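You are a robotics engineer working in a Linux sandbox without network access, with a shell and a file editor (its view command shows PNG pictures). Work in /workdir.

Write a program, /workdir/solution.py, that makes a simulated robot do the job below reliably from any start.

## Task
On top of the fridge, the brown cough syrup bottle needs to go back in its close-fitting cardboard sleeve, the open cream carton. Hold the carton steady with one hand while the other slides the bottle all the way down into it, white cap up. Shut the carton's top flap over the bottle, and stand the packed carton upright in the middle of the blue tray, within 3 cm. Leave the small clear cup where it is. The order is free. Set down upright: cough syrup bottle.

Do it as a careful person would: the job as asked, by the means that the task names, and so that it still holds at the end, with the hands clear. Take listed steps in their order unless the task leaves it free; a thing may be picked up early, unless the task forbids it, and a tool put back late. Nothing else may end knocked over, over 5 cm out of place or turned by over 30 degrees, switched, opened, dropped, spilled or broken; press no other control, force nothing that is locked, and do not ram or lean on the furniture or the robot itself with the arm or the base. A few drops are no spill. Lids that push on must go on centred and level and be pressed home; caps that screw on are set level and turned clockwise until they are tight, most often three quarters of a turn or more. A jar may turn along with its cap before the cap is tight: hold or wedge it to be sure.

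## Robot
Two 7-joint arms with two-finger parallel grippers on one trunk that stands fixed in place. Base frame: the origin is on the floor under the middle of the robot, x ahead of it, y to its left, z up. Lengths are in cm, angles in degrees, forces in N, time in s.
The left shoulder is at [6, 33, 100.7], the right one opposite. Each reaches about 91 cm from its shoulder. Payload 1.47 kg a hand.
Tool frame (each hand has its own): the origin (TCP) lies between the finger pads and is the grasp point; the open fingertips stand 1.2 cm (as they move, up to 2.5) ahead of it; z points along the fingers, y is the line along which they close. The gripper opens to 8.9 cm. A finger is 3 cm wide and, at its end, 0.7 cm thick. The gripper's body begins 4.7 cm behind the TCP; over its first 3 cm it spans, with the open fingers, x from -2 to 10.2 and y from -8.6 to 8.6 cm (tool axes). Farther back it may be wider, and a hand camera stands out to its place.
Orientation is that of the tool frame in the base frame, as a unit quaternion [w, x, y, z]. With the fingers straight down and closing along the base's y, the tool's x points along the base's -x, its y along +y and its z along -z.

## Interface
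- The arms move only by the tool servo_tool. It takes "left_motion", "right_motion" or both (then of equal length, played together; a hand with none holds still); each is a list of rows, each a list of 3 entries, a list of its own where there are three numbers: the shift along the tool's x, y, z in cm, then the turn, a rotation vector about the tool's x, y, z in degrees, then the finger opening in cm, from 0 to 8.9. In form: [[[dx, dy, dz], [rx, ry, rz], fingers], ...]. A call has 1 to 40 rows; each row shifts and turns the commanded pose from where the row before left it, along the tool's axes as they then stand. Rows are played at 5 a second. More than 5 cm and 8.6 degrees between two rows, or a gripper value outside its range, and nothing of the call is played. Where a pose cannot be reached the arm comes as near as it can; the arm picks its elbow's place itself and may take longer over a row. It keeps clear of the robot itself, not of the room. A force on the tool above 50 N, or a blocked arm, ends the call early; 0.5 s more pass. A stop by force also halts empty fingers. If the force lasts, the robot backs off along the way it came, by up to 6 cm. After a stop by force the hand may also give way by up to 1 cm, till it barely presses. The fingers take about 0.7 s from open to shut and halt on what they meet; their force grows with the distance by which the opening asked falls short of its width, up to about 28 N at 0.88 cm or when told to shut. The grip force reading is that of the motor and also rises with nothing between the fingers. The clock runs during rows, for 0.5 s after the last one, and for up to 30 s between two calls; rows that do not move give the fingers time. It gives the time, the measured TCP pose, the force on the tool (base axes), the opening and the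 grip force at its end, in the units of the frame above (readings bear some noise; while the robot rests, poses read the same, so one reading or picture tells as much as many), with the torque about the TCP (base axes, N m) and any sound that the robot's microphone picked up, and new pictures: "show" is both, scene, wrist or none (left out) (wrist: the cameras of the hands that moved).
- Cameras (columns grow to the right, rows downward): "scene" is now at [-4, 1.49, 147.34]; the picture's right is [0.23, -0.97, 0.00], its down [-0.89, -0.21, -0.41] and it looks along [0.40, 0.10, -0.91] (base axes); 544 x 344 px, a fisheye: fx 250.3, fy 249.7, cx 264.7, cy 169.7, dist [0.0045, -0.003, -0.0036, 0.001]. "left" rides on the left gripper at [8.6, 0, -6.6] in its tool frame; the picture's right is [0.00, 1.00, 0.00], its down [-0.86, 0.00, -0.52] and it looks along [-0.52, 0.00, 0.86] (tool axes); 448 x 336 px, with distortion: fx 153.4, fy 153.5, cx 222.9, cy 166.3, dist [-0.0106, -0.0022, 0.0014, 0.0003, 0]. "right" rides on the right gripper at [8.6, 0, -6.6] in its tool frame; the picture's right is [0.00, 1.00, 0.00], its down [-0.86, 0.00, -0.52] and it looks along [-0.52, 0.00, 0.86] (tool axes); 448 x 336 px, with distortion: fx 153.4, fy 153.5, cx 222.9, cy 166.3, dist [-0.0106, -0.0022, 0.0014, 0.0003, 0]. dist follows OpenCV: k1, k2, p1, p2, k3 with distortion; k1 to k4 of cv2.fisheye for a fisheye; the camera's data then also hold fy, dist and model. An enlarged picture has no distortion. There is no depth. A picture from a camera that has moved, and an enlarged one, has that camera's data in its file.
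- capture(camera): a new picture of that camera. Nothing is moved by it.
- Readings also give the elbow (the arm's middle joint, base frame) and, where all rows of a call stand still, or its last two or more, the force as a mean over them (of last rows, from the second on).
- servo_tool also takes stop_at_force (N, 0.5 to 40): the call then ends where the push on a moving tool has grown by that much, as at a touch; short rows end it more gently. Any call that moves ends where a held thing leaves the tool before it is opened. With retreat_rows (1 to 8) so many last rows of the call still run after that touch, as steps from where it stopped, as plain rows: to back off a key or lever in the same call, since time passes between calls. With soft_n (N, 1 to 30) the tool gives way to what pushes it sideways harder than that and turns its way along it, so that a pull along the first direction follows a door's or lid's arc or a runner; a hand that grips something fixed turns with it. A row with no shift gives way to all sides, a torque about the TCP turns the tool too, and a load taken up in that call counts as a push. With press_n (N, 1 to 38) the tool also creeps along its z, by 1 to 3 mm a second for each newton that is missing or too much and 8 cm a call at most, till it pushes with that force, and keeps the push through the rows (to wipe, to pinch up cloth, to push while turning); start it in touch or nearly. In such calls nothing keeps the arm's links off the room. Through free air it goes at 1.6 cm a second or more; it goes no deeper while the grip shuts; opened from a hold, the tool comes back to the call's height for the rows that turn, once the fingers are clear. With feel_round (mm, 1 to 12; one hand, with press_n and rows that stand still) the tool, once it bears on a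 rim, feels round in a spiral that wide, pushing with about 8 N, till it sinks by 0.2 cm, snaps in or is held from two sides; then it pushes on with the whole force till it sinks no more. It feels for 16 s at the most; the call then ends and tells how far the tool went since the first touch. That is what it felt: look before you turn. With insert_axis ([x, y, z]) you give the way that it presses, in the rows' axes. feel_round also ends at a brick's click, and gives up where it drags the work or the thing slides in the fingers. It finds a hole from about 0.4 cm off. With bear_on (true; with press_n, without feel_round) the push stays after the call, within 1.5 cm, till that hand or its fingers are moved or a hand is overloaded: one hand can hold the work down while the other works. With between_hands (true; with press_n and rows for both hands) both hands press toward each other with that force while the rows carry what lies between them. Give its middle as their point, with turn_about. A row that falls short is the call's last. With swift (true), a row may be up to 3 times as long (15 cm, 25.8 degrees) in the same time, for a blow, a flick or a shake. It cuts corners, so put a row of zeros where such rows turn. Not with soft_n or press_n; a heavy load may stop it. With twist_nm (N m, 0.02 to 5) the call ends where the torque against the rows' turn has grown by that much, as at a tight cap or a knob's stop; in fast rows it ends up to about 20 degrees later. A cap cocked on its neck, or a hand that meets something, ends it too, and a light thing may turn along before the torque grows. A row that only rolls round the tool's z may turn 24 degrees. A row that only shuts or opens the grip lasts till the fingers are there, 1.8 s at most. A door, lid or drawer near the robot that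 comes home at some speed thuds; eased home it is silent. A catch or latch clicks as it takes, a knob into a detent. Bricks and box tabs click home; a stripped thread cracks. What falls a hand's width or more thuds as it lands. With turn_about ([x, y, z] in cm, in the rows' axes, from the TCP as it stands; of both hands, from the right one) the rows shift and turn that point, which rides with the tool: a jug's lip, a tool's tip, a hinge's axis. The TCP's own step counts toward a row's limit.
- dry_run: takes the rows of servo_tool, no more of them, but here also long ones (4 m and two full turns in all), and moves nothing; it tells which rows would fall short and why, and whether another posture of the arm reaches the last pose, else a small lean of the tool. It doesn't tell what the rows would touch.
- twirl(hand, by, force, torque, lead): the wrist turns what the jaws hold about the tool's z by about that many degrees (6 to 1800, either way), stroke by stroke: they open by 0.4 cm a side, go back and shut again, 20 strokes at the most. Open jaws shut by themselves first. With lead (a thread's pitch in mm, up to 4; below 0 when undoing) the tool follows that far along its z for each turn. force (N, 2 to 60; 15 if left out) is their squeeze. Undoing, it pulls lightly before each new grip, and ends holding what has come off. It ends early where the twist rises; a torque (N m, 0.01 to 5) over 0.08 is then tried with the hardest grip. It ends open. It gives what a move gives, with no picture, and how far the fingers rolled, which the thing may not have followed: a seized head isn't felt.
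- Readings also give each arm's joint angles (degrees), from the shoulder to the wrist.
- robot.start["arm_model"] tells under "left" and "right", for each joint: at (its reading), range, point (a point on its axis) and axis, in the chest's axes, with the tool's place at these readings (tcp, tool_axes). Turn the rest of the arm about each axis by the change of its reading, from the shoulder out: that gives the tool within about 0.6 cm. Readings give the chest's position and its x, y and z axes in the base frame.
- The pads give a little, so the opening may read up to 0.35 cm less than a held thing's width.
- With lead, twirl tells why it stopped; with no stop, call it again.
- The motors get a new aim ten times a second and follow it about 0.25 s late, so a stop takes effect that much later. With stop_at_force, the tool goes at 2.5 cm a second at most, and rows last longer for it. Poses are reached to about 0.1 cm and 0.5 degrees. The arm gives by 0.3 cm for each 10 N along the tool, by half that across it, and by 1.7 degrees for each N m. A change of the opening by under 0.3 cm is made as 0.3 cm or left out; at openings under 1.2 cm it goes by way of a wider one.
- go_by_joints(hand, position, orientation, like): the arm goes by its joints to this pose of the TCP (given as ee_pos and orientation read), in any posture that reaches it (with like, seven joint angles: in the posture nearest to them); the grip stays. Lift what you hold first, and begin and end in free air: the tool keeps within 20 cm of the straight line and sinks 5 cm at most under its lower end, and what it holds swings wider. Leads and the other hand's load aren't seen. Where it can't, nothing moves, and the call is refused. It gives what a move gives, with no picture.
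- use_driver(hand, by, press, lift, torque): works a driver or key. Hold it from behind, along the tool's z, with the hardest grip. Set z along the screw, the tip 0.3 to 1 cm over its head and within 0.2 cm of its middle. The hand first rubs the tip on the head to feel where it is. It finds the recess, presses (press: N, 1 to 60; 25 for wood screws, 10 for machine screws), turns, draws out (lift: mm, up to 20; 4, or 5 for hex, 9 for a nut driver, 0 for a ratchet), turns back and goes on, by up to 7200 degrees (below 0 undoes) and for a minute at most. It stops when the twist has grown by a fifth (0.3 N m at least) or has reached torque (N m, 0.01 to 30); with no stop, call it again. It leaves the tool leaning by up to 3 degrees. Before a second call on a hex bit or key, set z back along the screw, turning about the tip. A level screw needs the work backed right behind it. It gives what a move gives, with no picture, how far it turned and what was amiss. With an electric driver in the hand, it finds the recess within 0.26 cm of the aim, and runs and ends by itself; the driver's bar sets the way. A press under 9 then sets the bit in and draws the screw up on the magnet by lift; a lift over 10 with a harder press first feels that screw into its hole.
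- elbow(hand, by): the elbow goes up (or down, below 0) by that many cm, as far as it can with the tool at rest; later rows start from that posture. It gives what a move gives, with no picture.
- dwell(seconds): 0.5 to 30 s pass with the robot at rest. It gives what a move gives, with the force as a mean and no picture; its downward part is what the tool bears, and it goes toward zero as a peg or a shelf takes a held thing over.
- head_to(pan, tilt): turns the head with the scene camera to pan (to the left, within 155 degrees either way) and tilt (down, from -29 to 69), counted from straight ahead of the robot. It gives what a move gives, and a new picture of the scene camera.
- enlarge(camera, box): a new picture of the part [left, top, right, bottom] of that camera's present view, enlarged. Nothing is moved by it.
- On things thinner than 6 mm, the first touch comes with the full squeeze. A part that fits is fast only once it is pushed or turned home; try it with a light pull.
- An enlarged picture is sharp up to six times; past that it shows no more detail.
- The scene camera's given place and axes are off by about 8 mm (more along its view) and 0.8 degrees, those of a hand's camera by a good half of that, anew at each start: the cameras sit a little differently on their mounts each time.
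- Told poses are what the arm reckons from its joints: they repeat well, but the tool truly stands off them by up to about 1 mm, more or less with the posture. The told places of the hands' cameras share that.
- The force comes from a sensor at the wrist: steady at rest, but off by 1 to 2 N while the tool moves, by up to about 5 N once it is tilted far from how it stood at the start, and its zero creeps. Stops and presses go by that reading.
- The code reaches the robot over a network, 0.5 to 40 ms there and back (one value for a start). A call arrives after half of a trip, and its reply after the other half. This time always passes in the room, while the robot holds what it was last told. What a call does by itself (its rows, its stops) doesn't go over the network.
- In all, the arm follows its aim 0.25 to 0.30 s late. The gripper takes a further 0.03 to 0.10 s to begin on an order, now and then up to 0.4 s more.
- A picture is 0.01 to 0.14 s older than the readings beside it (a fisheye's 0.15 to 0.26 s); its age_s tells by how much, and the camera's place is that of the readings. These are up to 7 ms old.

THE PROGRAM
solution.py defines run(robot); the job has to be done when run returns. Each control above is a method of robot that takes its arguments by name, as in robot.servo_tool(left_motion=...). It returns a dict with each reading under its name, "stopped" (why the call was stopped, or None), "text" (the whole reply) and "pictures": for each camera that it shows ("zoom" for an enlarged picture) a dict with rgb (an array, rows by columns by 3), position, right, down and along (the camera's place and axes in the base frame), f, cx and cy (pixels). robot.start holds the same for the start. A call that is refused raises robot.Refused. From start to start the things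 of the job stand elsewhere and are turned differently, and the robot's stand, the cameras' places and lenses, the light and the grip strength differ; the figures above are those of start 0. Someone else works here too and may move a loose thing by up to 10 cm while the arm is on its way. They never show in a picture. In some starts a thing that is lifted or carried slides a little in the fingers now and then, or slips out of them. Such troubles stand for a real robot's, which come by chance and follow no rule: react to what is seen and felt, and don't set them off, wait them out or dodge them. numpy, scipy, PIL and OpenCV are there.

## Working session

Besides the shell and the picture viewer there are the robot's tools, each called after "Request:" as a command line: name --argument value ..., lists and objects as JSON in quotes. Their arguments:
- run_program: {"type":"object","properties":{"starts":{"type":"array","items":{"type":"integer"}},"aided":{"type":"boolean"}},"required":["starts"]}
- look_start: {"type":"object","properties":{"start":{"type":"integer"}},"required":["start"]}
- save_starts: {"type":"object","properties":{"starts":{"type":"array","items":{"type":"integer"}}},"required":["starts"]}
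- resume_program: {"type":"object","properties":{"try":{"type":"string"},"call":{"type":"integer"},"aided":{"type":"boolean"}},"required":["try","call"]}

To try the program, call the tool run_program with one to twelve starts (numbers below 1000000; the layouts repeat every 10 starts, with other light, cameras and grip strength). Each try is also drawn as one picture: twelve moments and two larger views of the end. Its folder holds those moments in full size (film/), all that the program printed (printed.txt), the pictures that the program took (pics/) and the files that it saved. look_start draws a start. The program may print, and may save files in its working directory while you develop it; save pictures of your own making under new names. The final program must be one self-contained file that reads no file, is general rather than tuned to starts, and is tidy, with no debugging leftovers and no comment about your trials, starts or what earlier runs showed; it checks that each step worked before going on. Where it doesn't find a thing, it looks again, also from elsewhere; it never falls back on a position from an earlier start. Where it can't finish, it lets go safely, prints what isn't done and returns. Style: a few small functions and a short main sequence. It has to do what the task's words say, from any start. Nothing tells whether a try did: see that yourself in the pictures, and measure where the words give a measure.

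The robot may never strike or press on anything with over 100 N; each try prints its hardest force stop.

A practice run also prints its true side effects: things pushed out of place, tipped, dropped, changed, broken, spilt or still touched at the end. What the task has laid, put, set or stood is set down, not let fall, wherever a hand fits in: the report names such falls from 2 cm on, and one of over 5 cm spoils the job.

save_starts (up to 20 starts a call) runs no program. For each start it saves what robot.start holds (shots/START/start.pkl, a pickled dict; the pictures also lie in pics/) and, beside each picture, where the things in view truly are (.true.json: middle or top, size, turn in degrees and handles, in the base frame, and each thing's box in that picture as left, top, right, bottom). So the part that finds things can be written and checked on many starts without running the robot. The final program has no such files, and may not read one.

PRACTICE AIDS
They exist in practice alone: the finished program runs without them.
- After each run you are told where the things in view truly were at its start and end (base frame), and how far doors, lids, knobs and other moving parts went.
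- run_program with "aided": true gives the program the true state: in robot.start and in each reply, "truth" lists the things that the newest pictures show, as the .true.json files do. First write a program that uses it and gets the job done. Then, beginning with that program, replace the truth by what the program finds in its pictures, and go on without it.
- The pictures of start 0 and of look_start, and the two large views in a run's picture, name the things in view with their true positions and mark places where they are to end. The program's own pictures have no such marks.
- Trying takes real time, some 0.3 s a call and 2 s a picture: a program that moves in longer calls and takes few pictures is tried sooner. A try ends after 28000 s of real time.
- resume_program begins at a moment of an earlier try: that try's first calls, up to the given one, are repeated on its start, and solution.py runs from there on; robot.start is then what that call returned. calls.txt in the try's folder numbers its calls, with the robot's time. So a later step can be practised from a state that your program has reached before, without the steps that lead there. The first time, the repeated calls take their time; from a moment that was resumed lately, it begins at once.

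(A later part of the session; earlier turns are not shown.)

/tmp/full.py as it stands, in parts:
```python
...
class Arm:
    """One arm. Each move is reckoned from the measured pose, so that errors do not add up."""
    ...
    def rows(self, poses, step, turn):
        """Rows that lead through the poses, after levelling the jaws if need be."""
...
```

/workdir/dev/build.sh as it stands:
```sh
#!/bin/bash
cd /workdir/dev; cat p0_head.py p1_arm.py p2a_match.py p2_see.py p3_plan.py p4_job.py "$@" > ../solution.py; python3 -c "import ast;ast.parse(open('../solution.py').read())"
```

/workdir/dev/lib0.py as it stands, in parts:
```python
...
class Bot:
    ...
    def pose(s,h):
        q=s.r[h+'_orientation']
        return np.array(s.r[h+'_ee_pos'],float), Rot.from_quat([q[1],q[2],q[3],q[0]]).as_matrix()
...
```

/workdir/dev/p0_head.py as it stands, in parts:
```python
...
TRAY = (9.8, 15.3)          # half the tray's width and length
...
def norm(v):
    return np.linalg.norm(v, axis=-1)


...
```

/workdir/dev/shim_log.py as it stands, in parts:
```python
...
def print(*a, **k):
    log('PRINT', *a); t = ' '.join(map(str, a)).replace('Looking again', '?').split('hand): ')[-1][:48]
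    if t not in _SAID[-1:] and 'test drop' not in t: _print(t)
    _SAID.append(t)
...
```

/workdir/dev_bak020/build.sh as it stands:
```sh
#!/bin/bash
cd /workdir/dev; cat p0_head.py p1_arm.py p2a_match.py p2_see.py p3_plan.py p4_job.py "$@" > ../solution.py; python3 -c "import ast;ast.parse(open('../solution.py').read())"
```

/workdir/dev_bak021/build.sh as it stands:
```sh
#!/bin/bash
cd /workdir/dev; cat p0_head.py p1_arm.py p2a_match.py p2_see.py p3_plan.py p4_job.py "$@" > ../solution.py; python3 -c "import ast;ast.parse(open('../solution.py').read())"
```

Request:
run_program --starts '[60,61,62,63,64,65,66,67,68,69,70,71]'

```text
start 60: the program ran to its end; ended at 235 s after 138 calls; force stops 0; side effects: none; picture: runs/023_start60/film.png
truly, at the start (base frame, cm): cough syrup bottle middle [47.6, 24.0, 89.8], turned 179.0 degrees; opened cough syrup carton middle [64.6, -22.9, 90.3], turned 29.0 degrees; opened cough syrup carton top [64.6, -22.9, 85.3], turned 29.0 degrees; cough syrup carton flap middle [62.8, -19.6, 97.6], turned to 125.0 degrees (shut 0.0, open 170.0); blue stock tray top [63.4, 0.6, 85.3], turned -33.0 degrees; lid middle [47.6, 24.0, 94.2], turned 179.0 degrees; dosing cup middle [55.0, 26.8, 87.1], turned -180.0 degrees; blue stock tray middle [63.4, 0.6, 87.5], turned -33.0 degrees
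truly, at the end (base frame, cm): opened cough syrup carton middle [63.5, 0.6, 90.7], turned -29.0 degrees; opened cough syrup carton top [63.5, 0.6, 85.7], turned -29.0 degrees; cough syrup carton flap middle [63.5, 0.6, 96.2], turned to -0.0 degrees (shut 0.0, open 170.0); blue stock tray top [63.4, 0.6, 85.3], turned -33.0 degrees; dosing cup middle [55.0, 26.8, 87.1], turned -180.0 degrees
truly, parts that move: cough syrup carton flap turns from 0 (shut) to 170 (open) degrees: 125 at the start, -0 to 125.7 on the way, -0 at the end; top supply chest drawer slides from 0 (shut) to 445 (open) mm: 0 at the start, 0 to 0 on the way, 0 at the end; light switch rocker turns from -7 (shut) to 7 (open) degrees: 7 at the start, 7 to 7 on the way, 7 at the end
Done: the packed carton stands in the middle of

start 61: the program ran to its end; ended at 196 s after 121 calls; force stops 0; side effects: none; picture: runs/023_start61/film.png
truly, at the start (base frame, cm): cough syrup bottle middle [51.7, 18.2, 89.8], turned -138.0 degrees; opened cough syrup carton middle [48.6, 5.4, 90.3], turned 96.0 degrees; opened cough syrup carton top [48.6, 5.4, 85.3], turned 96.0 degrees; cough syrup carton flap middle [44.9, 5.0, 97.6], turned to 125.0 degrees (shut 0.0, open 170.0); blue stock tray top [72.7, 16.5, 85.3], turned -74.0 degrees; lid middle [51.7, 18.2, 94.2], turned -138.0 degrees; dosing cup middle [50.0, 26.0, 87.1], turned -180.0 degrees
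truly, at the end (base frame, cm): opened cough syrup carton middle [72.9, 16.5, 90.7], turned -15.0 degrees; opened cough syrup carton top [72.9, 16.5, 85.7], turned -15.0 degrees; cough syrup carton flap middle [72.9, 16.5, 96.2], turned to -0.0 degrees (shut 0.0, open 170.0); blue stock tray top [72.7, 16.5, 85.3], turned -74.0 degrees; dosing cup middle [50.0, 26.0, 87.1], turned -180.0 degrees
truly, parts that move: cough syrup carton flap turns from 0 (shut) to 170 (open) degrees: 125 at the start, -0 to 125.6 on the way, -0 at the end; light switch rocker turns from -7 (shut) to 7 (open) degrees: 7 at the start, 7 to 7 on the way, 7 at the end; door lever turns from 0 (shut) to 40 (open) degrees: -0 at the start, -0 to -0 on the way, -0 at the end
Done: the packed carton stands in the middle of

start 62: the program ran to its end; ended at 327 s after 197 calls; force stops 0; side effects: none; picture: runs/023_start62/film.png
truly, at the start (base frame, cm): cough syrup bottle middle [62.3, 7.9, 89.8], turned -168.0 degrees; opened cough syrup carton middle [40.6, -19.8, 90.3], turned -159.0 degrees; opened cough syrup carton top [40.6, -19.8, 85.3], turned -159.0 degrees; cough syrup carton flap middle [42.0, -23.3, 97.6], turned to 125.0 degrees (shut 0.0, open 170.0); blue stock tray top [74.4, -16.8, 85.3], turned -87.0 degrees; dosing cup middle [50.0, 7.4, 87.1], turned -180.0 degrees; lid middle [62.3, 7.9, 94.2], turned -168.0 degrees
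truly, at the end (base frame, cm): cough syrup bottle middle [74.4, -16.7, 90.6], turned -140.0 degrees; opened cough syrup carton middle [74.4, -16.8, 90.7], turned -77.0 degrees; opened cough syrup carton top [74.4, -16.8, 85.7], turned -77.0 degrees; cough syrup carton flap middle [74.4, -16.8, 96.2], turned to -0.0 degrees (shut 0.0, open 170.0); blue stock tray top [74.4, -16.8, 85.3], turned -87.0 degrees
truly, parts that move: cough syrup carton flap turns from 0 (shut) to 170 (open) degrees: 125 at the start, -0 to 126 on the way, -0 at the end; light switch rocker turns from -7 (shut) to 7 (open) degrees: 7 at the start, 7 to 7 on the way, 7 at the end
the held thing left the tool; the commanded pose
Done: the packed carton stands in the middle of

start 63: the program ran to its end; ended at 205 s after 121 calls; force stops 0; side effects: none; picture: runs/023_start63/film.png
truly, at the start (base frame, cm): cough syrup bottle middle [63.3, 26.4, 89.8], turned 177.0 degrees; opened cough syrup carton middle [57.4, -12.3, 90.3], turned -63.0 degrees; opened cough syrup carton top [57.4, -12.3, 85.3], turned -63.0 degrees; cough syrup carton flap middle [60.7, -10.6, 97.6], turned to 125.0 degrees (shut 0.0, open 170.0); blue stock tray top [75.4, 6.9, 85.3], turned 70.0 degrees; lid middle [63.3, 26.4, 94.2], turned 177.0 degrees
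truly, at the end (base frame, cm): opened cough syrup carton middle [75.7, 6.8, 90.7], turned -20.0 degrees; opened cough syrup carton top [75.7, 6.8, 85.7], turned -20.0 degrees; cough syrup carton flap middle [75.7, 6.8, 96.2], turned to -0.0 degrees (shut 0.0, open 170.0); blue stock tray top [75.4, 6.9, 85.3], turned 70.0 degrees
truly, parts that move: cough syrup carton flap turns from 0 (shut) to 170 (open) degrees: 125 at the start, -0 to 125.6 on the way, -0 at the end; light switch rocker turns from -7 (shut) to 7 (open) degrees: 7 at the start, 7 to 7 on the way, 7 at the end
Done: the packed carton stands in the middle of

start 64: the program ran to its end; ended at 240 s after 141 calls; force stops 0; side effects: none; picture: runs/023_start64/film.png
truly, at the start (base frame, cm): cough syrup bottle middle [50.5, -0.2, 89.8], turned -32.0 degrees; opened cough syrup carton middle [61.6, -22.0, 90.3], turned 92.0 degrees; opened cough syrup carton top [61.6, -22.0, 85.3], turned 92.0 degrees; cough syrup carton flap middle [57.9, -22.1, 97.6], turned to 125.0 degrees (shut 0.0, open 170.0); blue stock tray top [83.4, 9.2, 85.3], turned -166.0 degrees; lid middle [50.5, -0.2, 94.2], turned -32.0 degrees
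truly, at the end (base frame, cm): opened cough syrup carton middle [83.7, 9.5, 90.7], turned -17.0 degrees; opened cough syrup carton top [83.7, 9.5, 85.7], turned -17.0 degrees; cough syrup carton flap middle [83.7, 9.5, 96.2], turned to -0.0 degrees (shut 0.0, open 170.0); blue stock tray top [83.4, 9.2, 85.3], turned -166.0 degrees
truly, parts that move: cough syrup carton flap turns from 0 (shut) to 170 (open) degrees: 125 at the start, -0 to 125.6 on the way, -0 at the end; top supply chest drawer slides from 0 (shut) to 445 (open) mm: 0 at the start, 0 to 0 on the way, 0 at the end; light switch rocker turns from -7 (shut) to 7 (open) degrees: 7 at the start, 7 to 7 on the way, 7 at the end; door lever turns from 0 (shut) to 40 (open) degrees: -0 at the start, -0 to -0 on the way, -0 at the end
Done: the packed carton stands in the middle of

start 65: the program ran to its end; ended at 436 s after 234 calls; force stops 0; side effects: none; picture: runs/023_start65/film.png
truly, at the start (base frame, cm): cough syrup bottle middle [61.0, 20.9, 89.8], turned 6.0 degrees; opened cough syrup carton middle [42.2, -16.6, 90.3], turned 155.0 degrees; opened cough syrup carton top [42.2, -16.6, 85.3], turned 155.0 degrees; cough syrup carton flap middle [40.6, -20.0, 97.6], turned to 125.0 degrees (shut 0.0, open 170.0); blue stock tray top [61.9, -8.3, 85.3], turned -11.0 degrees; lid middle [61.0, 20.9, 94.2], turned 6.0 degrees; dosing cup middle [51.9, 22.0, 87.1], turned -180.0 degrees; blue stock tray middle [61.9, -8.3, 87.5], turned -11.0 degrees
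truly, at the end (base frame, cm): cough syrup bottle middle [61.8, -7.8, 90.6], turned -52.0 degrees; opened cough syrup carton middle [61.9, -7.9, 90.7], turned -66.0 degrees; opened cough syrup carton top [61.9, -7.9, 85.7], turned -66.0 degrees; cough syrup carton flap middle [61.9, -7.9, 96.2], turned to -0.0 degrees (shut 0.0, open 170.0); blue stock tray top [61.9, -8.3, 85.3], turned -11.0 degrees; dosing cup middle [51.9, 22.0, 87.1], turned -180.0 degrees
truly, parts that move: cough syrup carton flap turns from 0 (shut) to 170 (open) degrees: 125 at the start, -0 to 125.9 on the way, -0 at the end; light switch rocker turns from -7 (shut) to 7 (open) degrees: 7 at the start, 7 to 7 on the way, 7 at the end; door lever turns from 0 (shut) to 40 (open) degrees: -0 at the start, -0 to -0 on the way, -0 at the end
the held thing left the tool; the commanded pose
?: the left hand fell short
Done: the packed carton stands in the middle of

start 66: the program ran to its end; ended at 200 s after 121 calls; force stops 0; side effects: none; picture: runs/023_start66/film.png
truly, at the start (base frame, cm): cough syrup bottle middle [47.8, 25.4, 89.8], turned 146.0 degrees; opened cough syrup carton middle [52.8, -10.0, 90.3], turned -89.0 degrees; opened cough syrup carton top [52.8, -10.0, 85.3], turned -89.0 degrees; cough syrup carton flap middle [56.6, -9.9, 97.6], turned to 125.0 degrees (shut 0.0, open 170.0); blue stock tray top [72.8, -2.4, 85.3], turned 1.0 degrees; lid middle [47.8, 25.4, 94.2], turned 146.0 degrees; dosing cup middle [50.0, 16.4, 87.1], turned -180.0 degrees
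truly, at the end (base frame, cm): cough syrup bottle middle [73.1, -2.2, 90.6], turned -172.0 degrees; opened cough syrup carton middle [73.2, -2.2, 90.7], turned -65.0 degrees; opened cough syrup carton top [73.2, -2.2, 85.7], turned -65.0 degrees; cough syrup carton flap middle [73.2, -2.2, 96.2], turned to -0.0 degrees (shut 0.0, open 170.0); blue stock tray top [72.8, -2.4, 85.3], turned 1.0 degrees; dosing cup middle [50.0, 16.4, 87.1], turned -180.0 degrees
truly, parts that move: cough syrup carton flap turns from 0 (shut) to 170 (open) degrees: 125 at the start, -0 to 125.6 on the way, -0 at the end; light switch rocker turns from -7 (shut) to 7 (open) degrees: 7 at the start, 7 to 7 on the way, 7 at the end
Done: the packed carton stands in the middle of

start 67: the program ran to its end; ended at 651 s after 327 calls; force stops 0; side effects: none; picture: runs/023_start67/film.png
truly, at the start (base frame, cm): cough syrup bottle middle [49.2, -2.7, 89.8], turned -83.0 degrees; opened cough syrup carton middle [70.7, -17.9, 90.3], turned 27.0 degrees; opened cough syrup carton top [70.7, -17.9, 85.3], turned 27.0 degrees; cough syrup carton flap middle [69.0, -14.5, 97.6], turned to 125.0 degrees (shut 0.0, open 170.0); blue stock tray top [80.4, 2.0, 85.3], turned -180.0 degrees; lid middle [49.2, -2.7, 94.2], turned -83.0 degrees; dosing cup middle [63.4, 22.0, 87.1], turned -180.0 degrees
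truly, at the end (base frame, cm): opened cough syrup carton middle [80.3, 2.2, 90.7], turned -23.0 degrees; opened cough syrup carton top [80.3, 2.2, 85.7], turned -23.0 degrees; cough syrup carton flap middle [80.3, 2.2, 96.2], turned to -0.0 degrees (shut 0.0, open 170.0); blue stock tray top [80.4, 2.0, 85.3], turned -180.0 degrees
truly, parts that move: cough syrup carton flap turns from 0 (shut) to 170 (open) degrees: 125 at the start, -0 to 126.1 on the way, -0 at the end; top supply chest drawer slides from 0 (shut) to 445 (open) mm: 0 at the start, 0 to 0 on the way, 0 at the end; light switch rocker turns from -7 (shut) to 7 (open) degrees: 7 at the start, 7 to 7 on the way, 7 at the end
the held thing left the tool; the commanded pose
?: a thing is no longer where it was seen
the held thing left the tool; the commanded pose
Done: the packed carton stands in the middle of

start 68: the program ran to its end; ended at 211 s after 123 calls; force stops 0; side effects: none; picture: runs/023_start68/film.png
truly, at the start (base frame, cm): cough syrup bottle middle [45.1, 13.5, 89.8], turned -114.0 degrees; opened cough syrup carton middle [49.6, -13.8, 90.3], turned 126.0 degrees; opened cough syrup carton top [49.6, -13.8, 85.3], turned 126.0 degrees; cough syrup carton flap middle [46.6, -16.0, 97.6], turned to 125.0 degrees (shut 0.0, open 170.0); blue stock tray top [76.4, 3.1, 85.3], turned 86.0 degrees; lid middle [45.1, 13.5, 94.2], turned -114.0 degrees; dosing cup middle [55.0, 7.8, 87.1], turned -180.0 degrees
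truly, at the end (base frame, cm): opened cough syrup carton middle [76.9, 3.1, 90.7], turned -23.0 degrees; opened cough syrup carton top [76.9, 3.1, 85.7], turned -23.0 degrees; cough syrup carton flap middle [76.9, 3.1, 96.2], turned to -0.0 degrees (shut 0.0, open 170.0); blue stock tray top [76.4, 3.1, 85.3], turned 86.0 degrees
truly, parts that move: cough syrup carton flap turns from 0 (shut) to 170 (open) degrees: 125 at the start, -0 to 125.7 on the way, -0 at the end; light switch rocker turns from -7 (shut) to 7 (open) degrees: 7 at the start, 7 to 7 on the way, 7 at the end
Done: the packed carton stands in the middle of

start 69: the program ran to its end; ended at 251 s after 143 calls; force stops 0; side effects: none; picture: runs/023_start69/film.png
truly, at the start (base frame, cm): cough syrup bottle middle [83.7, 21.2, 89.8], turned -129.0 degrees; opened cough syrup carton middle [65.6, 10.9, 90.3], turned 54.0 degrees; opened cough syrup carton top [65.6, 10.9, 85.3], turned 54.0 degrees; cough syrup carton flap middle [62.6, 13.1, 97.6], turned to 125.0 degrees (shut 0.0, open 170.0); blue stock tray top [81.4, -2.9, 85.3], turned -176.0 degrees; dosing cup middle [66.2, 22.0, 87.1], turned -180.0 degrees
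truly, at the end (base frame, cm): cough syrup bottle middle [81.7, -2.6, 90.6], turned -100.0 degrees; opened cough syrup carton middle [81.6, -2.7, 90.7], turned -68.0 degrees; opened cough syrup carton top [81.6, -2.7, 85.7], turned -68.0 degrees; cough syrup carton flap middle [81.6, -2.7, 96.2], turned to -0.0 degrees (shut 0.0, open 170.0); blue stock tray top [81.4, -2.9, 85.3], turned -176.0 degrees
truly, parts that move: cough syrup carton flap turns from 0 (shut) to 170 (open) degrees: 125 at the start, -0 to 125.6 on the way, -0 at the end; light switch rocker turns from -7 (shut) to 7 (open) degrees: 7 at the start, 7 to 7 on the way, 7 at the end; door lever turns from 0 (shut) to 40 (open) degrees: -0 at the start, -0 to -0 on the way, -0 at the end
Done: the packed carton stands in the middle of

start 70: the program ran to its end; ended at 205 s after 118 calls; force stops 0; side effects: none; picture: runs/023_start70/film.png
truly, at the start (base frame, cm): cough syrup bottle middle [47.6, 24.0, 89.8], turned 179.0 degrees; opened cough syrup carton middle [64.6, -22.9, 90.3], turned 29.0 degrees; opened cough syrup carton top [64.6, -22.9, 85.3], turned 29.0 degrees; cough syrup carton flap middle [62.8, -19.6, 97.6], turned to 125.0 degrees (shut 0.0, open 170.0); blue stock tray top [63.4, 0.6, 85.3], turned -33.0 degrees; lid middle [47.6, 24.0, 94.2], turned 179.0 degrees; dosing cup middle [55.0, 26.8, 87.1], turned -180.0 degrees
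truly, at the end (base frame, cm): opened cough syrup carton middle [63.5, 0.6, 90.7], turned -30.0 degrees; opened cough syrup carton top [63.5, 0.6, 85.7], turned -30.0 degrees; cough syrup carton flap middle [63.5, 0.6, 96.2], turned to -0.0 degrees (shut 0.0, open 170.0); blue stock tray top [63.4, 0.6, 85.3], turned -33.0 degrees; dosing cup middle [55.0, 26.8, 87.1], turned -180.0 degrees
truly, parts that move: cough syrup carton flap turns from 0 (shut) to 170 (open) degrees: 125 at the start, -0 to 125.6 on the way, -0 at the end; top supply chest drawer slides from 0 (shut) to 445 (open) mm: 0 at the start, 0 to 0 on the way, 0 at the end; light switch rocker turns from -7 (shut) to 7 (open) degrees: 7 at the start, 7 to 7 on the way, 7 at the end
Done: the packed carton stands in the middle of

start 71: the program ran to its end; ended at 259 s after 156 calls; force stops 0; side effects: none; picture: runs/023_start71/film.png
truly, at the start (base frame, cm): cough syrup bottle middle [51.7, 18.2, 89.8], turned -138.0 degrees; opened cough syrup carton middle [48.6, 5.4, 90.3], turned 96.0 degrees; opened cough syrup carton top [48.6, 5.4, 85.3], turned 96.0 degrees; cough syrup carton flap middle [44.9, 5.0, 97.6], turned to 125.0 degrees (shut 0.0, open 170.0); blue stock tray top [72.7, 16.5, 85.3], turned -74.0 degrees; lid middle [51.7, 18.2, 94.2], turned -138.0 degrees; dosing cup middle [50.0, 26.0, 87.1], turned -180.0 degrees
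truly, at the end (base frame, cm): opened cough syrup carton middle [72.8, 16.6, 90.7], turned -14.0 degrees; opened cough syrup carton top [72.8, 16.6, 85.7], turned -14.0 degrees; cough syrup carton flap middle [72.8, 16.6, 96.2], turned to -0.0 degrees (shut 0.0, open 170.0); blue stock tray top [72.7, 16.5, 85.3], turned -74.0 degrees; dosing cup middle [50.0, 26.0, 87.1], turned -180.0 degrees
truly, parts that move: cough syrup carton flap turns from 0 (shut) to 170 (open) degrees: 125 at the start, -0 to 125.8 on the way, -0 at the end; light switch rocker turns from -7 (shut) to 7 (open) degrees: 7 at the start, 7 to 7 on the way, 7 at the end; door lever turns from 0 (shut) to 40 (open) degrees: -0 at the start, -0 to -0 on the way, -0 at the end
the held thing left the tool; the commanded pose
Done: the packed carton stands in the middle of
```

```bash
cp -r /workdir/dev /workdir/dev_bak023; cd /workdir/runs; for d in 023_start65 023_start67; do echo "== $d"; grep -v "^   z" $d/log.txt | grep "PLAN\|SCENE\|PRINT\|^#.*left the tool\|dry" | sed -e "s/{'scene.*//" -e 's/fridge([^)]*)//' -e 's/tray([^)]*)//' -e 's/array//g' | cut -c1-190; done; grep -B6 "fell short" 023_start65/log.txt | cut -c1-330
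```

```text
== 023_start65
SCENE  open(42.9,-16.3,-114) bottle(61.0,21.1,-3)  cup(52.2,22.2,3) 
PLAN carton ('right', ([  42.92,  -16.3 ,   94.6 , -114.48,    0.  ]), ([46.44,  6.9 , 94.6 , 44.62,  0.  ]), 'lift', 5.0, 'bend', 0) 6.3s
SCENE  open(46.9,7.0,43) bottle(61.0,21.0,-3)  cup(52.1,22.2,-1) 
#65 107s fetch_bottle<fill l [ 61.03  20.97 105.18] h-14 l-0.1 F[0.0, 0.4, -0.5] w0.0 g20.5 j[5, 18, 10, 81, -3, 82, 0] the held thing left the tool 
PRINT Looking again: stopped in row 9 (left hand): the held thing left the tool; the commanded pose is now the measured one
SCENE  open(47.0,7.0,43) bottle(65.7,17.1,-91 LYING)  cup(52.2,22.2,-2) 
PLAN bottle ('left', ([ 65.65,  16.07,  88.52, -90.93, -10.  ]), ([ 43.08, -10.85,  91.  , -49.79,  80.  ]), 'lift', 16.5, 'bend', 4) 8.2s
PRINT Looking again: the left hand fell short
SCENE  open(46.9,7.0,44) bottle(67.1,17.0,-90 LYING)  cup(52.2,22.2,-3) 
#104 dry left hand would fall short: row 2 (row 2: the arm is stretched; short by 0.7 cm and 1.0 degrees; another posture of the arm reaches the last pose)
#105 dry left hand would fall short: row 2 (row 2: the arm is stretched; short by 0.7 cm and 1.0 degrees; another posture of the arm reaches the last pose)
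PLAN bottle None 13.8s
PLAN bottle ('left', ([67.08, 16.98, 88.3 , 89.87,  0.  ]), ([ 63.22,  18.92,  88.3 , -60.  ,   0.  ]), 'lift', 5.0, 'bend', 0) 2.8s
SCENE  open(46.9,7.0,44) bottle(63.6,19.1,121 LYING)  cup(52.2,22.2,3) 
PLAN bottle ('left', ([ 63.08,  20.  ,  88.73, 120.68, -30.  ]), ([ 63.81,  21.69,  91.  , -11.07,  60.  ]), 'lift', 7.0, 'bend', 0) 7.7s
SCENE  open(46.9,7.0,44) bottle(65.5,21.5,3)  cup(52.2,22.2,2) 
SCENE  shut(46.9,7.2,46)  cup(52.2,22.2,3) 
PLAN carton ('right', ([46.91,  7.15, 92.4 , 45.78, 20.  ]), ([62.38, -8.06, 92.7 , 23.86, 20.  ]), 'lift', 12.0, 'bend', 0) 4.2s
SCENE  shut(62.7,-7.5,25)  cup(52.2,22.2,3) 
PRINT Done: the packed carton stands in the middle of the tray.
== 023_start67
SCENE  bottle(49.7,-2.3,-12)  cup(63.3,21.6,-4) open(70.6,-16.9,117) 
PLAN bottle ('left', ([ 49.65,  -2.28,  91.  , -41.72,   0.  ]), ([ 49.4 ,  20.33,  91.  , -16.28,   0.  ]), 'lift', 5.0, 'bend', 8) 5.7s
SCENE  bottle(50.5,20.7,-4)  cup(64.0,22.3,-2) open(70.7,-16.9,116) 
PLAN carton ('right', ([ 68.68, -17.92,  93.3 ,  26.31,  65.  ]), ([52.67,  6.39, 93.3 ,  9.12, 65.  ]), 'lift', 12.0, 'bend', 0) 11.8s
#60 130s move<<module> r [ 55.91   1.48 105.35] h13 l65.1 F[0.2, 0.3, 0.1] w4.11 g0.1 j[175, -37, -104, 112, 67, -67, -70] the held thing left the tool {'heard': 'thud'}
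PRINT Looking again: stopped in row 13 (right hand): the held thing left the tool; the commanded pose is now the measured one
SCENE  open(58.7,2.6,25 LYING) bottle(50.0,20.5,-3) cup(63.5,22.1,-9)  
#73 dry left hand would fall short: row 2, 9, 10 (row 2: the arm is stretched; short by 0.7 cm and 0.0 degrees; another posture of the arm reaches the last pose)
#74 dry left hand would fall short: row 2 (row 2: the arm is stretched; short by 0.7 cm and 0.0 degrees; another posture of the arm reaches the last pose)
PLAN carton None 2.6s
PLAN carton ('left', ([58.73,  2.58, 88.3 , 24.89,  0.  ]), ([  56.78,    1.24,   88.3 , -120.  ,    0.  ]), 'lift', 5.0, 'bend', 4) 1.9s
SCENE  open(57.2,2.1,-118 LYING) bottle(50.0,20.5,-2)  cup(63.5,22.1,-1) 
PLAN carton ('right', ([  56.7 ,    1.2 ,   88.73, -118.08,  -30.  ]), ([55.67,  0.47, 91.  , 33.97, 60.  ]), 'lift', 7.0, 'bend', 0) 11.3s
PRINT Looking again: a thing is no longer where it was seen
SCENE  open(49.6,7.3,-93 LYING) bottle(49.9,21.0,-1) cup(63.4,22.6,-0)  
PLAN carton ('right', ([ 49.51,   6.35,  88.73, -93.48, -30.  ]), ([53.2 ,  3.28, 91.  , 37.54, 60.  ]), 'lift', 7.0, 'bend', 0) 1.5s
#133 284s feel<set_down r [53.15  3.23 96.51] h37 l59.9 F[0.1, 0.1, 0.2] w4.14 g0.0 j[-12, 12, 47, 118, -158, 7, 150] the held thing left the tool 
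PRINT Looking again: stopped in row 4 (right hand): the held thing left the tool; the commanded pose is now the measured one
SCENE  open(54.7,5.0,34 LYING) bottle(49.8,20.6,-1) cup(63.3,22.2,0)  
PLAN carton ('left', ([ 55.52,   5.61,  88.52,  34.42, -10.  ]), ([ 53.23,  -0.62,  91.  , -35.45,  80.  ]), 'lift', 7.0, 'bend', 4) 2.8s
SCENE  open(54.4,-0.4,55) bottle(49.7,20.6,-2) cup(63.2,22.2,-0)  
#202 412s fetch_bottle<fill l [ 51.97  11.84 101.3 ] h26 l-0.2 F[0.5, 0.2, -0.6] w0.0 g22.5 j[7, 6, 19, 102, -2, 72, 52] the held thing left the tool 
PRINT Looking again: stopped in row 7 (left hand): the held thing left the tool; the commanded pose is now the measured one
SCENE  open(54.4,-0.5,54) bottle(51.9,14.9,-2) cup(63.2,22.1,-9)  
SCENE  shut(54.4,-0.5,54)  cup(63.1,22.1,-2) 
PLAN carton ('left', ([ 54.44,  -0.49,  92.4 , -35.77,  50.  ]), ([ 78.96,   2.41,  92.7 , -22.75,  50.  ]), 'lift', 12.0, 'bend', 0) 8.3s
#289 577s move<<module> l [ 54.44  -1.26 100.92] h-36 l50.0 F[0.9, 0.6, -0.8] w4.11 g0.0 j[-23, 3, 54, 133, -27, -5, 22] the held thing left the tool 
PRINT Looking again: stopped in row 8 (left hand): the held thing left the tool; the commanded pose is now the measured one
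SCENE  shut(55.4,-1.3,-123)  cup(63.1,22.1,-8) 
PLAN carton ('left', ([ 55.39,  -1.27,  92.4 , -33.35,  50.  ]), ([ 78.94,   2.47,  92.7 , -22.72,  50.  ]), 'lift', 12.0, 'bend', 0) 10.9s
SCENE  shut(80.1,2.9,-111) cup(63.6,22.1,-5)  
PRINT Done: the packed carton stands in the middle of the tray.
#88 149s feel<approach l [65.55 15.77 88.52] h267 l-9.7 F[-0.1, 0.0, -0.4] w7.64 g0.0 j[12, 36, 11, 80, -17, 68, -65]  
#89 150s grip<close_on l [65.54 15.75 88.53] h267 l-9.7 F[-0.3, 0.1, -0.2] w3.76 g27.1 j[12, 36, 11, 80, -17, 68, -65]  
#90 154s move<<module> l [ 65.55  15.67 104.95] h268 l-10.1 F[-0.3, 0.0, -2.2] w3.72 g27.0 j[14, 37, 11, 52, -16, 95, -70]  
#91 159s move<<module> l [ 42.98 -10.77 107.56] h-50 l80.0 F[-0.2, 0.1, -2.1] w3.72 g26.8 j[2, -12, 47, 130, 172, 22, -164]  
#92 167s feel<set_down l [ 43.07 -10.85  93.21] h-50 l80.2 F[-0.1, 0.1, -1.6] w3.72 g27.1 j[-44, -67, 97, 140, 176, 49, -111]  {'left hand out of reach, approached as far as the arm can': "row 37 (row 37: the arm would meet the robot's body; short by 0.3 cm and 0.0 degrees)"}
#93 167s feel<set_down l [ 43.07 -10.85  93.2 ] h-50 l80.1 F[-0.3, 0.1, -1.6] w3.72 g26.9 j[-44, -68, 97, 140, 176, 50, -109]  {'left hand out of reach, approached as far as the arm can': "row 1 (row 1: the arm would meet the robot's body; short by 0.4 cm and 0.0 degrees)"}
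PRINT Looking again: the left hand fell short
```

```bash
cd /workdir/dev
cat shim_drop.py; cat zv.py | head -30
```

```text
# ======== dev stress: let go on purpose in mid-carry
_rng = np.random.default_rng(); _DROPS = [0]; _P = dict(open=.25, bottle=0, fetch=0, shut=.45); _MAX = 1; _TIP = True
_STATE = dict(phase=None)
_play = Arm.play
def play(s, rows, pause, **o):
    ph = _STATE['phase']; who = [f.name for f in traceback.extract_stack()]
    if ph and s.held > 1 and len(rows) > 3 and not o and 'let_go' not in who and 'approach' not in who and _DROPS[0] < _MAX and _rng.random() < _P[ph]:
        _DROPS[0] += 1; k = int(_rng.integers(2, len(rows) - 1)); wide = min(s.held + 1.2, 8.9)
        tip = [[[0, 0, 0], (8 * unit(a)).tolist(), s.fingers] for a in [_rng.uniform(0, 360)] * 4] if _TIP else []
        if _TIP: k = len(rows) if len(_STATE.setdefault('calls', [])) % 2 else max(k, len(rows) * 2 // 3)
        rows = rows[:k] + tip + ([[[0, 0, 0], [0, 0, 0], wide]] * 3 if _TIP else [[r[0], r[1], wide] for r in rows[k:k + 2]])
        _play(s, rows, 3); print('DROP', ph, s.pose.round(0)); return 'test drop'
    return _play(s, rows, pause, **o)
Arm.play = play
_move = move
def move(eyes, scene, plan):
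    _STATE['phase'] = scene[plan.name].kind
    try: _move(eyes, scene, plan)
    finally: _STATE['phase'] = None
_fetch = fetch_bottle
def fetch_bottle(*a):
    _STATE['phase'] = 'fetch'
    try: _fetch(*a)
    finally: _STATE['phase'] = None
from vt import *
# zv.py rundir cols width N...: zooms with their fits drawn
def pic(run,n):
    d=load(glob.glob(f'/workdir/runs/{run}/z{int(n):03d}_*.pkl')[0]); im=None; lab=str(n)
    s=2; im=cv2.resize(d['pic']['rgb'],None,fx=s,fy=s,interpolation=cv2.INTER_CUBIC)
    try:
        f=open(f'/workdir/runs/{run}/z{int(n):03d}.fits','rb')
        while 1:
            eye,t,sc,who=pickle.load(f)
            if who in('best','hinged'): continue
            t=Thing(*t); v=View(d['pic'],eye-d['pic']['position']); lab+=f' {t.kind}{sc:.0f}'
            pts,_,_=contours(t,(v.eye-t.p)@t.R,0.3 if t.kind not in('tray','fridge') else 1)
            for u in (np.column_stack(v.project(pts,t.p,t.R))+.5)*s-.5: cv2.circle(im,tuple(np.round(np.clip(u,-9e3,9e3)*8).astype(int).tolist()),9,(255,0,0),-1,cv2.LINE_AA,3)
    except (EOFError,FileNotFoundError): pass
    return im,lab
R=[pic(sys.argv[1],n) for n in sys.argv[4:]]; sheet([r[0] for r in R],[r[1] for r in R],int(sys.argv[2]),int(sys.argv[3]))
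```

```bash
cd /workdir/dev; cat > shim_wall.py <<'EOF'


# ======== dev stress: let the packed carton go near the tray's wall
_rng = np.random.default_rng(); _W = dict(done=False, tray=None)
_play = Arm.play
def play(s, rows, pause, **o):
    tray = _W['tray']
    if tray is not None and not _W['done'] and s.held > 1 and len(rows) > 3 and not o:
        p, R, want = s.pose[:3].copy(), s.R.copy(), _rng.uniform(-5, 2.5)
        for k, r in enumerate(rows):
            p = p + R @ r[0]; R = R @ Rotation.from_rotvec(r[1], degrees=True).as_matrix()
            gap = (np.abs((p - tray.p) @ tray.R)[:2] - TRAY).max() + 0.6
            if gap < want + 1 and norm((p - s.pose[:3])[:2]) > 1:
                _W['done'] = True; wide = s.held + 1.2
                _play(s, rows[:k + 1] + [[[0, 0, 0], [0, 0, 0], wide]] * 3, 3); print('DROP', round(gap, 1)); return 'test drop'
    return _play(s, rows, pause, **o)
Arm.play = play
_move = move
def move(eyes, scene, plan):
    _W['tray'] = scene['tray'] if scene[plan.name].kind == 'shut' else None
    try: _move(eyes, scene, plan)
    finally: _W['tray'] = None
ROUNDS = 12
EOF
./build.sh shim_log.py shim_wall.py
```

```text
(no output)
```

Request:
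run_program --starts '[0,3,4,6,8,9]' --aided true

```text
start 0: the program ran to its end; ended at 341 s after 182 calls; force stops 0; side effects: carton c was dropped, not set down; opened cough syrup carton was let fall 15 cm into its place; picture: runs/024_start0/film.png
truly, at the start (base frame, cm): cough syrup bottle middle [47.6, 24.0, 89.8], turned 179.0 degrees; opened cough syrup carton middle [64.6, -22.9, 90.3], turned 29.0 degrees; opened cough syrup carton top [64.6, -22.9, 85.3], turned 29.0 degrees; cough syrup carton flap middle [62.8, -19.6, 97.6], turned to 125.0 degrees (shut 0.0, open 170.0); blue stock tray top [63.4, 0.6, 85.3], turned -33.0 degrees; lid middle [47.6, 24.0, 94.2], turned 179.0 degrees; dosing cup middle [55.0, 26.8, 87.1], turned -180.0 degrees; blue stock tray middle [63.4, 0.6, 87.5], turned -33.0 degrees
truly, at the end (base frame, cm): opened cough syrup carton middle [63.2, 0.6, 90.7], turned -29.0 degrees; opened cough syrup carton top [63.2, 0.6, 85.7], turned -29.0 degrees; cough syrup carton flap middle [63.2, 0.6, 96.2], turned to -0.0 degrees (shut 0.0, open 170.0); blue stock tray top [63.4, 0.6, 85.3], turned -33.0 degrees; dosing cup middle [55.0, 26.8, 87.1], turned -180.0 degrees
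truly, parts that move: cough syrup carton flap turns from 0 (shut) to 170 (open) degrees: 125 at the start, -0 to 125.6 on the way, -0 at the end; top supply chest drawer slides from 0 (shut) to 445 (open) mm: 0 at the start, 0 to 0 on the way, 0 at the end; light switch rocker turns from -7 (shut) to 7 (open) degrees: 7 at the start, 7 to 7 on the way, 7 at the end
DROP -1.8
Done: the packed carton stands in the middle of

start 3: the program ran to its end; ended at 550 s after 328 calls; force stops 0; side effects: carton c was dropped, not set down; opened cough syrup carton was let fall 11 cm into its place; picture: runs/024_start3/film.png
truly, at the start (base frame, cm): cough syrup bottle middle [63.3, 26.4, 89.8], turned 177.0 degrees; opened cough syrup carton middle [57.4, -12.3, 90.3], turned -63.0 degrees; opened cough syrup carton top [57.4, -12.3, 85.3], turned -63.0 degrees; cough syrup carton flap middle [60.7, -10.5, 97.6], turned to 125.0 degrees (shut 0.0, open 170.0); blue stock tray top [75.4, 6.9, 85.3], turned 70.0 degrees
truly, at the end (base frame, cm): opened cough syrup carton middle [63.4, 12.0, 91.2], turned -19.0 degrees; opened cough syrup carton top [65.8, 11.1, 86.8], turned -19.0 degrees; cough syrup carton flap middle [60.9, 12.8, 95.9], turned to -0.0 degrees (shut 0.0, open 170.0); blue stock tray top [75.1, 7.0, 85.3], turned 70.0 degrees
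truly, parts that move: cough syrup carton flap turns from 0 (shut) to 170 (open) degrees: 125 at the start, -0 to 125.6 on the way, -0 at the end; light switch rocker turns from -7 (shut) to 7 (open) degrees: 7 at the start, 7 to 7 on the way, 7 at the end
DROP -3.6
?: a thing is no longer where it was seen
Not done: the shut carton does not stand in the

start 4: the program ran to its end; ended at 305 s after 147 calls; force stops 0; side effects: carton c tipped; carton c was dropped, not set down; opened cough syrup carton was let fall 14 cm into its place; picture: runs/024_start4/film.png
truly, at the start (base frame, cm): cough syrup bottle middle [50.5, -0.2, 89.8], turned -32.0 degrees; opened cough syrup carton middle [61.6, -22.0, 90.3], turned 92.0 degrees; opened cough syrup carton top [61.6, -22.0, 85.3], turned 92.0 degrees; cough syrup carton flap middle [57.9, -22.1, 97.6], turned to 125.0 degrees (shut 0.0, open 170.0); blue stock tray top [83.4, 9.2, 85.3], turned -166.0 degrees; lid middle [50.5, -0.2, 94.2], turned -32.0 degrees; dosing cup middle [62.9, 22.0, 87.1], turned -180.0 degrees
truly, at the end (base frame, cm): opened cough syrup carton middle [86.6, 9.1, 87.7], turned 133.0 degrees; opened cough syrup carton top [81.6, 8.6, 87.7], turned 133.0 degrees; cough syrup carton flap middle [92.0, 9.6, 87.7], turned to 0.0 degrees (shut 0.0, open 170.0); blue stock tray top [83.1, 9.1, 85.3], turned -166.0 degrees
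truly, parts that move: cough syrup carton flap turns from 0 (shut) to 170 (open) degrees: 125 at the start, -0 to 125.6 on the way, 0 at the end; top supply chest drawer slides from 0 (shut) to 445 (open) mm: 0 at the start, 0 to 0 on the way, 0 at the end; light switch rocker turns from -7 (shut) to 7 (open) degrees: 7 at the start, 7 to 7 on the way, 7 at the end
DROP -1.9
?: no hand can take what has to be moved
Not done: the shut carton does not stand in the

start 6: the program ran to its end; ended at 238 s after 139 calls; force stops 0; side effects: none; picture: runs/024_start6/film.png
truly, at the start (base frame, cm): cough syrup bottle middle [47.8, 25.4, 89.8], turned 146.0 degrees; opened cough syrup carton middle [52.8, -10.0, 90.3], turned -89.0 degrees; opened cough syrup carton top [52.8, -10.0, 85.3], turned -89.0 degrees; cough syrup carton flap middle [56.6, -9.9, 97.6], turned to 125.0 degrees (shut 0.0, open 170.0); blue stock tray top [72.8, -2.4, 85.3], turned 1.0 degrees; lid middle [47.8, 25.4, 94.2], turned 146.0 degrees; dosing cup middle [50.0, 16.4, 87.1], turned -180.0 degrees
truly, at the end (base frame, cm): cough syrup bottle middle [73.2, -2.5, 90.6], turned -171.0 degrees; opened cough syrup carton middle [73.0, -2.4, 90.7], turned -66.0 degrees; opened cough syrup carton top [73.0, -2.4, 85.7], turned -66.0 degrees; cough syrup carton flap middle [73.0, -2.4, 96.2], turned to -0.0 degrees (shut 0.0, open 170.0); blue stock tray top [72.8, -2.4, 85.3], turned 1.0 degrees; dosing cup middle [50.0, 16.4, 87.1], turned -180.0 degrees
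truly, parts that move: cough syrup carton flap turns from 0 (shut) to 170 (open) degrees: 125 at the start, -0 to 125.5 on the way, -0 at the end; light switch rocker turns from -7 (shut) to 7 (open) degrees: 7 at the start, 7 to 7 on the way, 7 at the end
DROP 1.4
Done: the packed carton stands in the middle of

start 8: the program ran to its end; ended at 531 s after 236 calls; force stops 0; side effects: carton c was dropped, not set down; opened cough syrup carton was let fall 7 cm into its place; picture: runs/024_start8/film.png
truly, at the start (base frame, cm): cough syrup bottle middle [45.1, 13.5, 89.8], turned -114.0 degrees; opened cough syrup carton middle [49.6, -13.8, 90.3], turned 126.0 degrees; opened cough syrup carton top [49.6, -13.8, 85.3], turned 126.0 degrees; cough syrup carton flap middle [46.6, -16.0, 97.6], turned to 125.0 degrees (shut 0.0, open 170.0); blue stock tray top [76.4, 3.1, 85.3], turned 86.0 degrees; lid middle [45.1, 13.5, 94.2], turned -114.0 degrees; dosing cup middle [55.0, 7.8, 87.1], turned -180.0 degrees
truly, at the end (base frame, cm): opened cough syrup carton middle [61.6, -2.8, 95.3], turned -35.0 degrees; opened cough syrup carton top [61.6, -2.8, 90.3], turned -35.0 degrees; cough syrup carton flap middle [61.6, -2.8, 100.8], turned to -0.0 degrees (shut 0.0, open 170.0); blue stock tray top [76.4, 3.2, 85.3], turned 86.0 degrees
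truly, parts that move: cough syrup carton flap turns from 0 (shut) to 170 (open) degrees: 125 at the start, -0 to 125.7 on the way, -0 at the end; light switch rocker turns from -7 (shut) to 7 (open) degrees: 7 at the start, 7 to 7 on the way, 7 at the end
DROP 0.5
?: the carton is not to be seen
?: a thing is no longer where it was seen
?: the carton is not to be seen
?: no hand can take what has to be moved
?: a thing is no longer where it was seen
?: the carton is not to be seen
?: a thing is no longer where it was seen
?: the carton is not to be seen
?: a thing is no longer where it was seen
Not done: the shut carton does not stand in the

start 9: the program ran to its end; ended at 570 s after 273 calls; force stops 0; side effects: carton c tipped; carton c was dropped, not set down; opened cough syrup carton was let fall 14 cm into its place; picture: runs/024_start9/film.png
truly, at the start (base frame, cm): cough syrup bottle middle [83.7, 21.2, 89.8], turned -129.0 degrees; opened cough syrup carton middle [65.6, 10.9, 90.3], turned 54.0 degrees; opened cough syrup carton top [65.6, 10.9, 85.3], turned 54.0 degrees; cough syrup carton flap middle [62.6, 13.1, 97.6], turned to 125.0 degrees (shut 0.0, open 170.0); blue stock tray top [81.4, -2.9, 85.3], turned -176.0 degrees; blue stock tray middle [81.4, -2.9, 87.5], turned -176.0 degrees; dosing cup middle [66.2, 22.0, 87.1], turned -180.0 degrees
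truly, at the end (base frame, cm): opened cough syrup carton middle [79.2, 0.0, 87.7], turned -1.0 degrees; opened cough syrup carton top [74.2, -0.2, 87.7], turned -1.0 degrees; blue stock tray top [81.4, -2.9, 85.3], turned -176.0 degrees
truly, parts that move: cough syrup carton flap turns from 0 (shut) to 170 (open) degrees: 125 at the start, -0 to 126.1 on the way, 0 at the end; light switch rocker turns from -7 (shut) to 7 (open) degrees: 7 at the start, 7 to 7 on the way, 7 at the end; door lever turns from 0 (shut) to 40 (open) degrees: -0 at the start, -0 to -0 on the way, -0 at the end
the held thing left the tool; the commanded pose
DROP 0.0
?: a thing is no longer where it was seen
Not done: the shut carton does not stand in the
```

```bash
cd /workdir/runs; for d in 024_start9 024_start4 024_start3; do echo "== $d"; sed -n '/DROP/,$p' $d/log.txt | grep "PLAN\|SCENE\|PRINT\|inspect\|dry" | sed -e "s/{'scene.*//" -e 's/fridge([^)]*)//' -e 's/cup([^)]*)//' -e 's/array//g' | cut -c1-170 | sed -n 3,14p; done
```

```text
== 024_start9
SCENE  tray(82.0,-2.5,5)  shut(43.7,24.3,-90 LYING) 
PLAN carton ('right', ([ 43.71,  23.33,  88.73, -90.24, -30.  ]), ([57.96, 13.26, 91.  , 41.67, 60.  ]), 'lift', 7.0, 'bend', 0) 5.2s
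   z185 inspect shut(44.4,23.2,-90 LYING) -0.6 
PRINT Looking again: a thing is no longer where it was seen
SCENE  tray(82.0,-2.5,-176)  shut(43.7,19.1,-90 LYING) 
PLAN carton ('right', ([ 43.72,  18.13,  88.73, -90.14, -30.  ]), ([57.94, 10.92, 91.  , 40.2 , 60.  ]), 'lift', 7.0, 'bend', 0) 4.0s
   z201 inspect shut(43.5,18.0,-88 LYING) 3.8 
PRINT Looking again: a thing is no longer where it was seen
SCENE  tray(82.0,-2.6,-176)  shut(43.7,24.3,-90 LYING) 
PLAN carton ('left', ([ 43.69,  23.28,  88.73, -90.13, -30.  ]), ([ 57.74,  12.28,  91.  , -21.85,  60.  ]), 'lift', 7.0, 'bend', 4) 3.9s
   z218 inspect shut(44.6,23.6,-92 LYING) 0.4 
PRINT Looking again: a thing is no longer where it was seen
== 024_start4
SCENE  shut(88.2,9.1,-175 LYING) tray(84.4,9.2,14)  
PLAN carton None 0.0s
PLAN carton None 0.0s
PRINT Looking again: no hand can take what has to be moved
SCENE  shut(88.1,9.1,-175 LYING) tray(84.4,9.2,14)  
PLAN carton None 0.0s
PLAN carton None 0.1s
PRINT Looking again: no hand can take what has to be moved
SCENE  shut(88.0,9.1,5 LYING) tray(84.4,9.3,14)  
PLAN carton None 0.0s
PLAN carton None 0.0s
PRINT Looking again: no hand can take what has to be moved
== 024_start3
SCENE  tray(75.3,6.7,70)  shut(43.4,29.3,-91 LYING) 
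#138 dry right hand would fall short: row 8, 9 (row 8: the arm is stretched; short by 0.3 cm and 3.0 degrees; another posture of the arm reaches the last pose)
#139 dry right hand would fall short: row 8, 9, 10 (row 8: the arm is stretched; short by 0.4 cm and 6.0 degrees; another posture of the arm reaches the last pose)
#140 dry right hand would fall short: row 8, 9 (row 8: the arm is stretched; short by 1.2 cm and 15.0 degrees; another posture of the arm reaches the last pose)
#141 dry right hand would fall short: row 8, 9, 10 (row 8: the arm is stretched; short by 1.1 cm and 16.0 degrees; another posture of the arm reaches the last pose)
PLAN carton ('left', ([ 43.42,  28.34,  88.73, -91.02, -30.  ]), ([ 55.05,  20.15,  91.  , -14.7 ,  60.  ]), 'lift', 7.0, 'bend', 0) 6.9s
   z146 inspect shut(44.3,27.9,-91 LYING) -0.5 
PRINT Looking again: a thing is no longer where it was seen
SCENE  tray(75.2,6.8,71)  shut(43.5,29.3,-91 LYING) 
#159 dry right hand would fall short: row 8, 9, 10 (row 8: the arm is stretched; short by 0.3 cm and 4.0 degrees; another posture of the arm reaches the last pose)
#160 dry right hand would fall short: row 8, 9, 10 (row 8: the arm is stretched; short by 0.4 cm and 6.0 degrees; another posture of the arm reaches the last pose)
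#161 dry right hand would fall short: row 8, 9, 10 (row 8: the arm is stretched; short by 1.2 cm and 15.0 degrees; another posture of the arm reaches the last pose)
```

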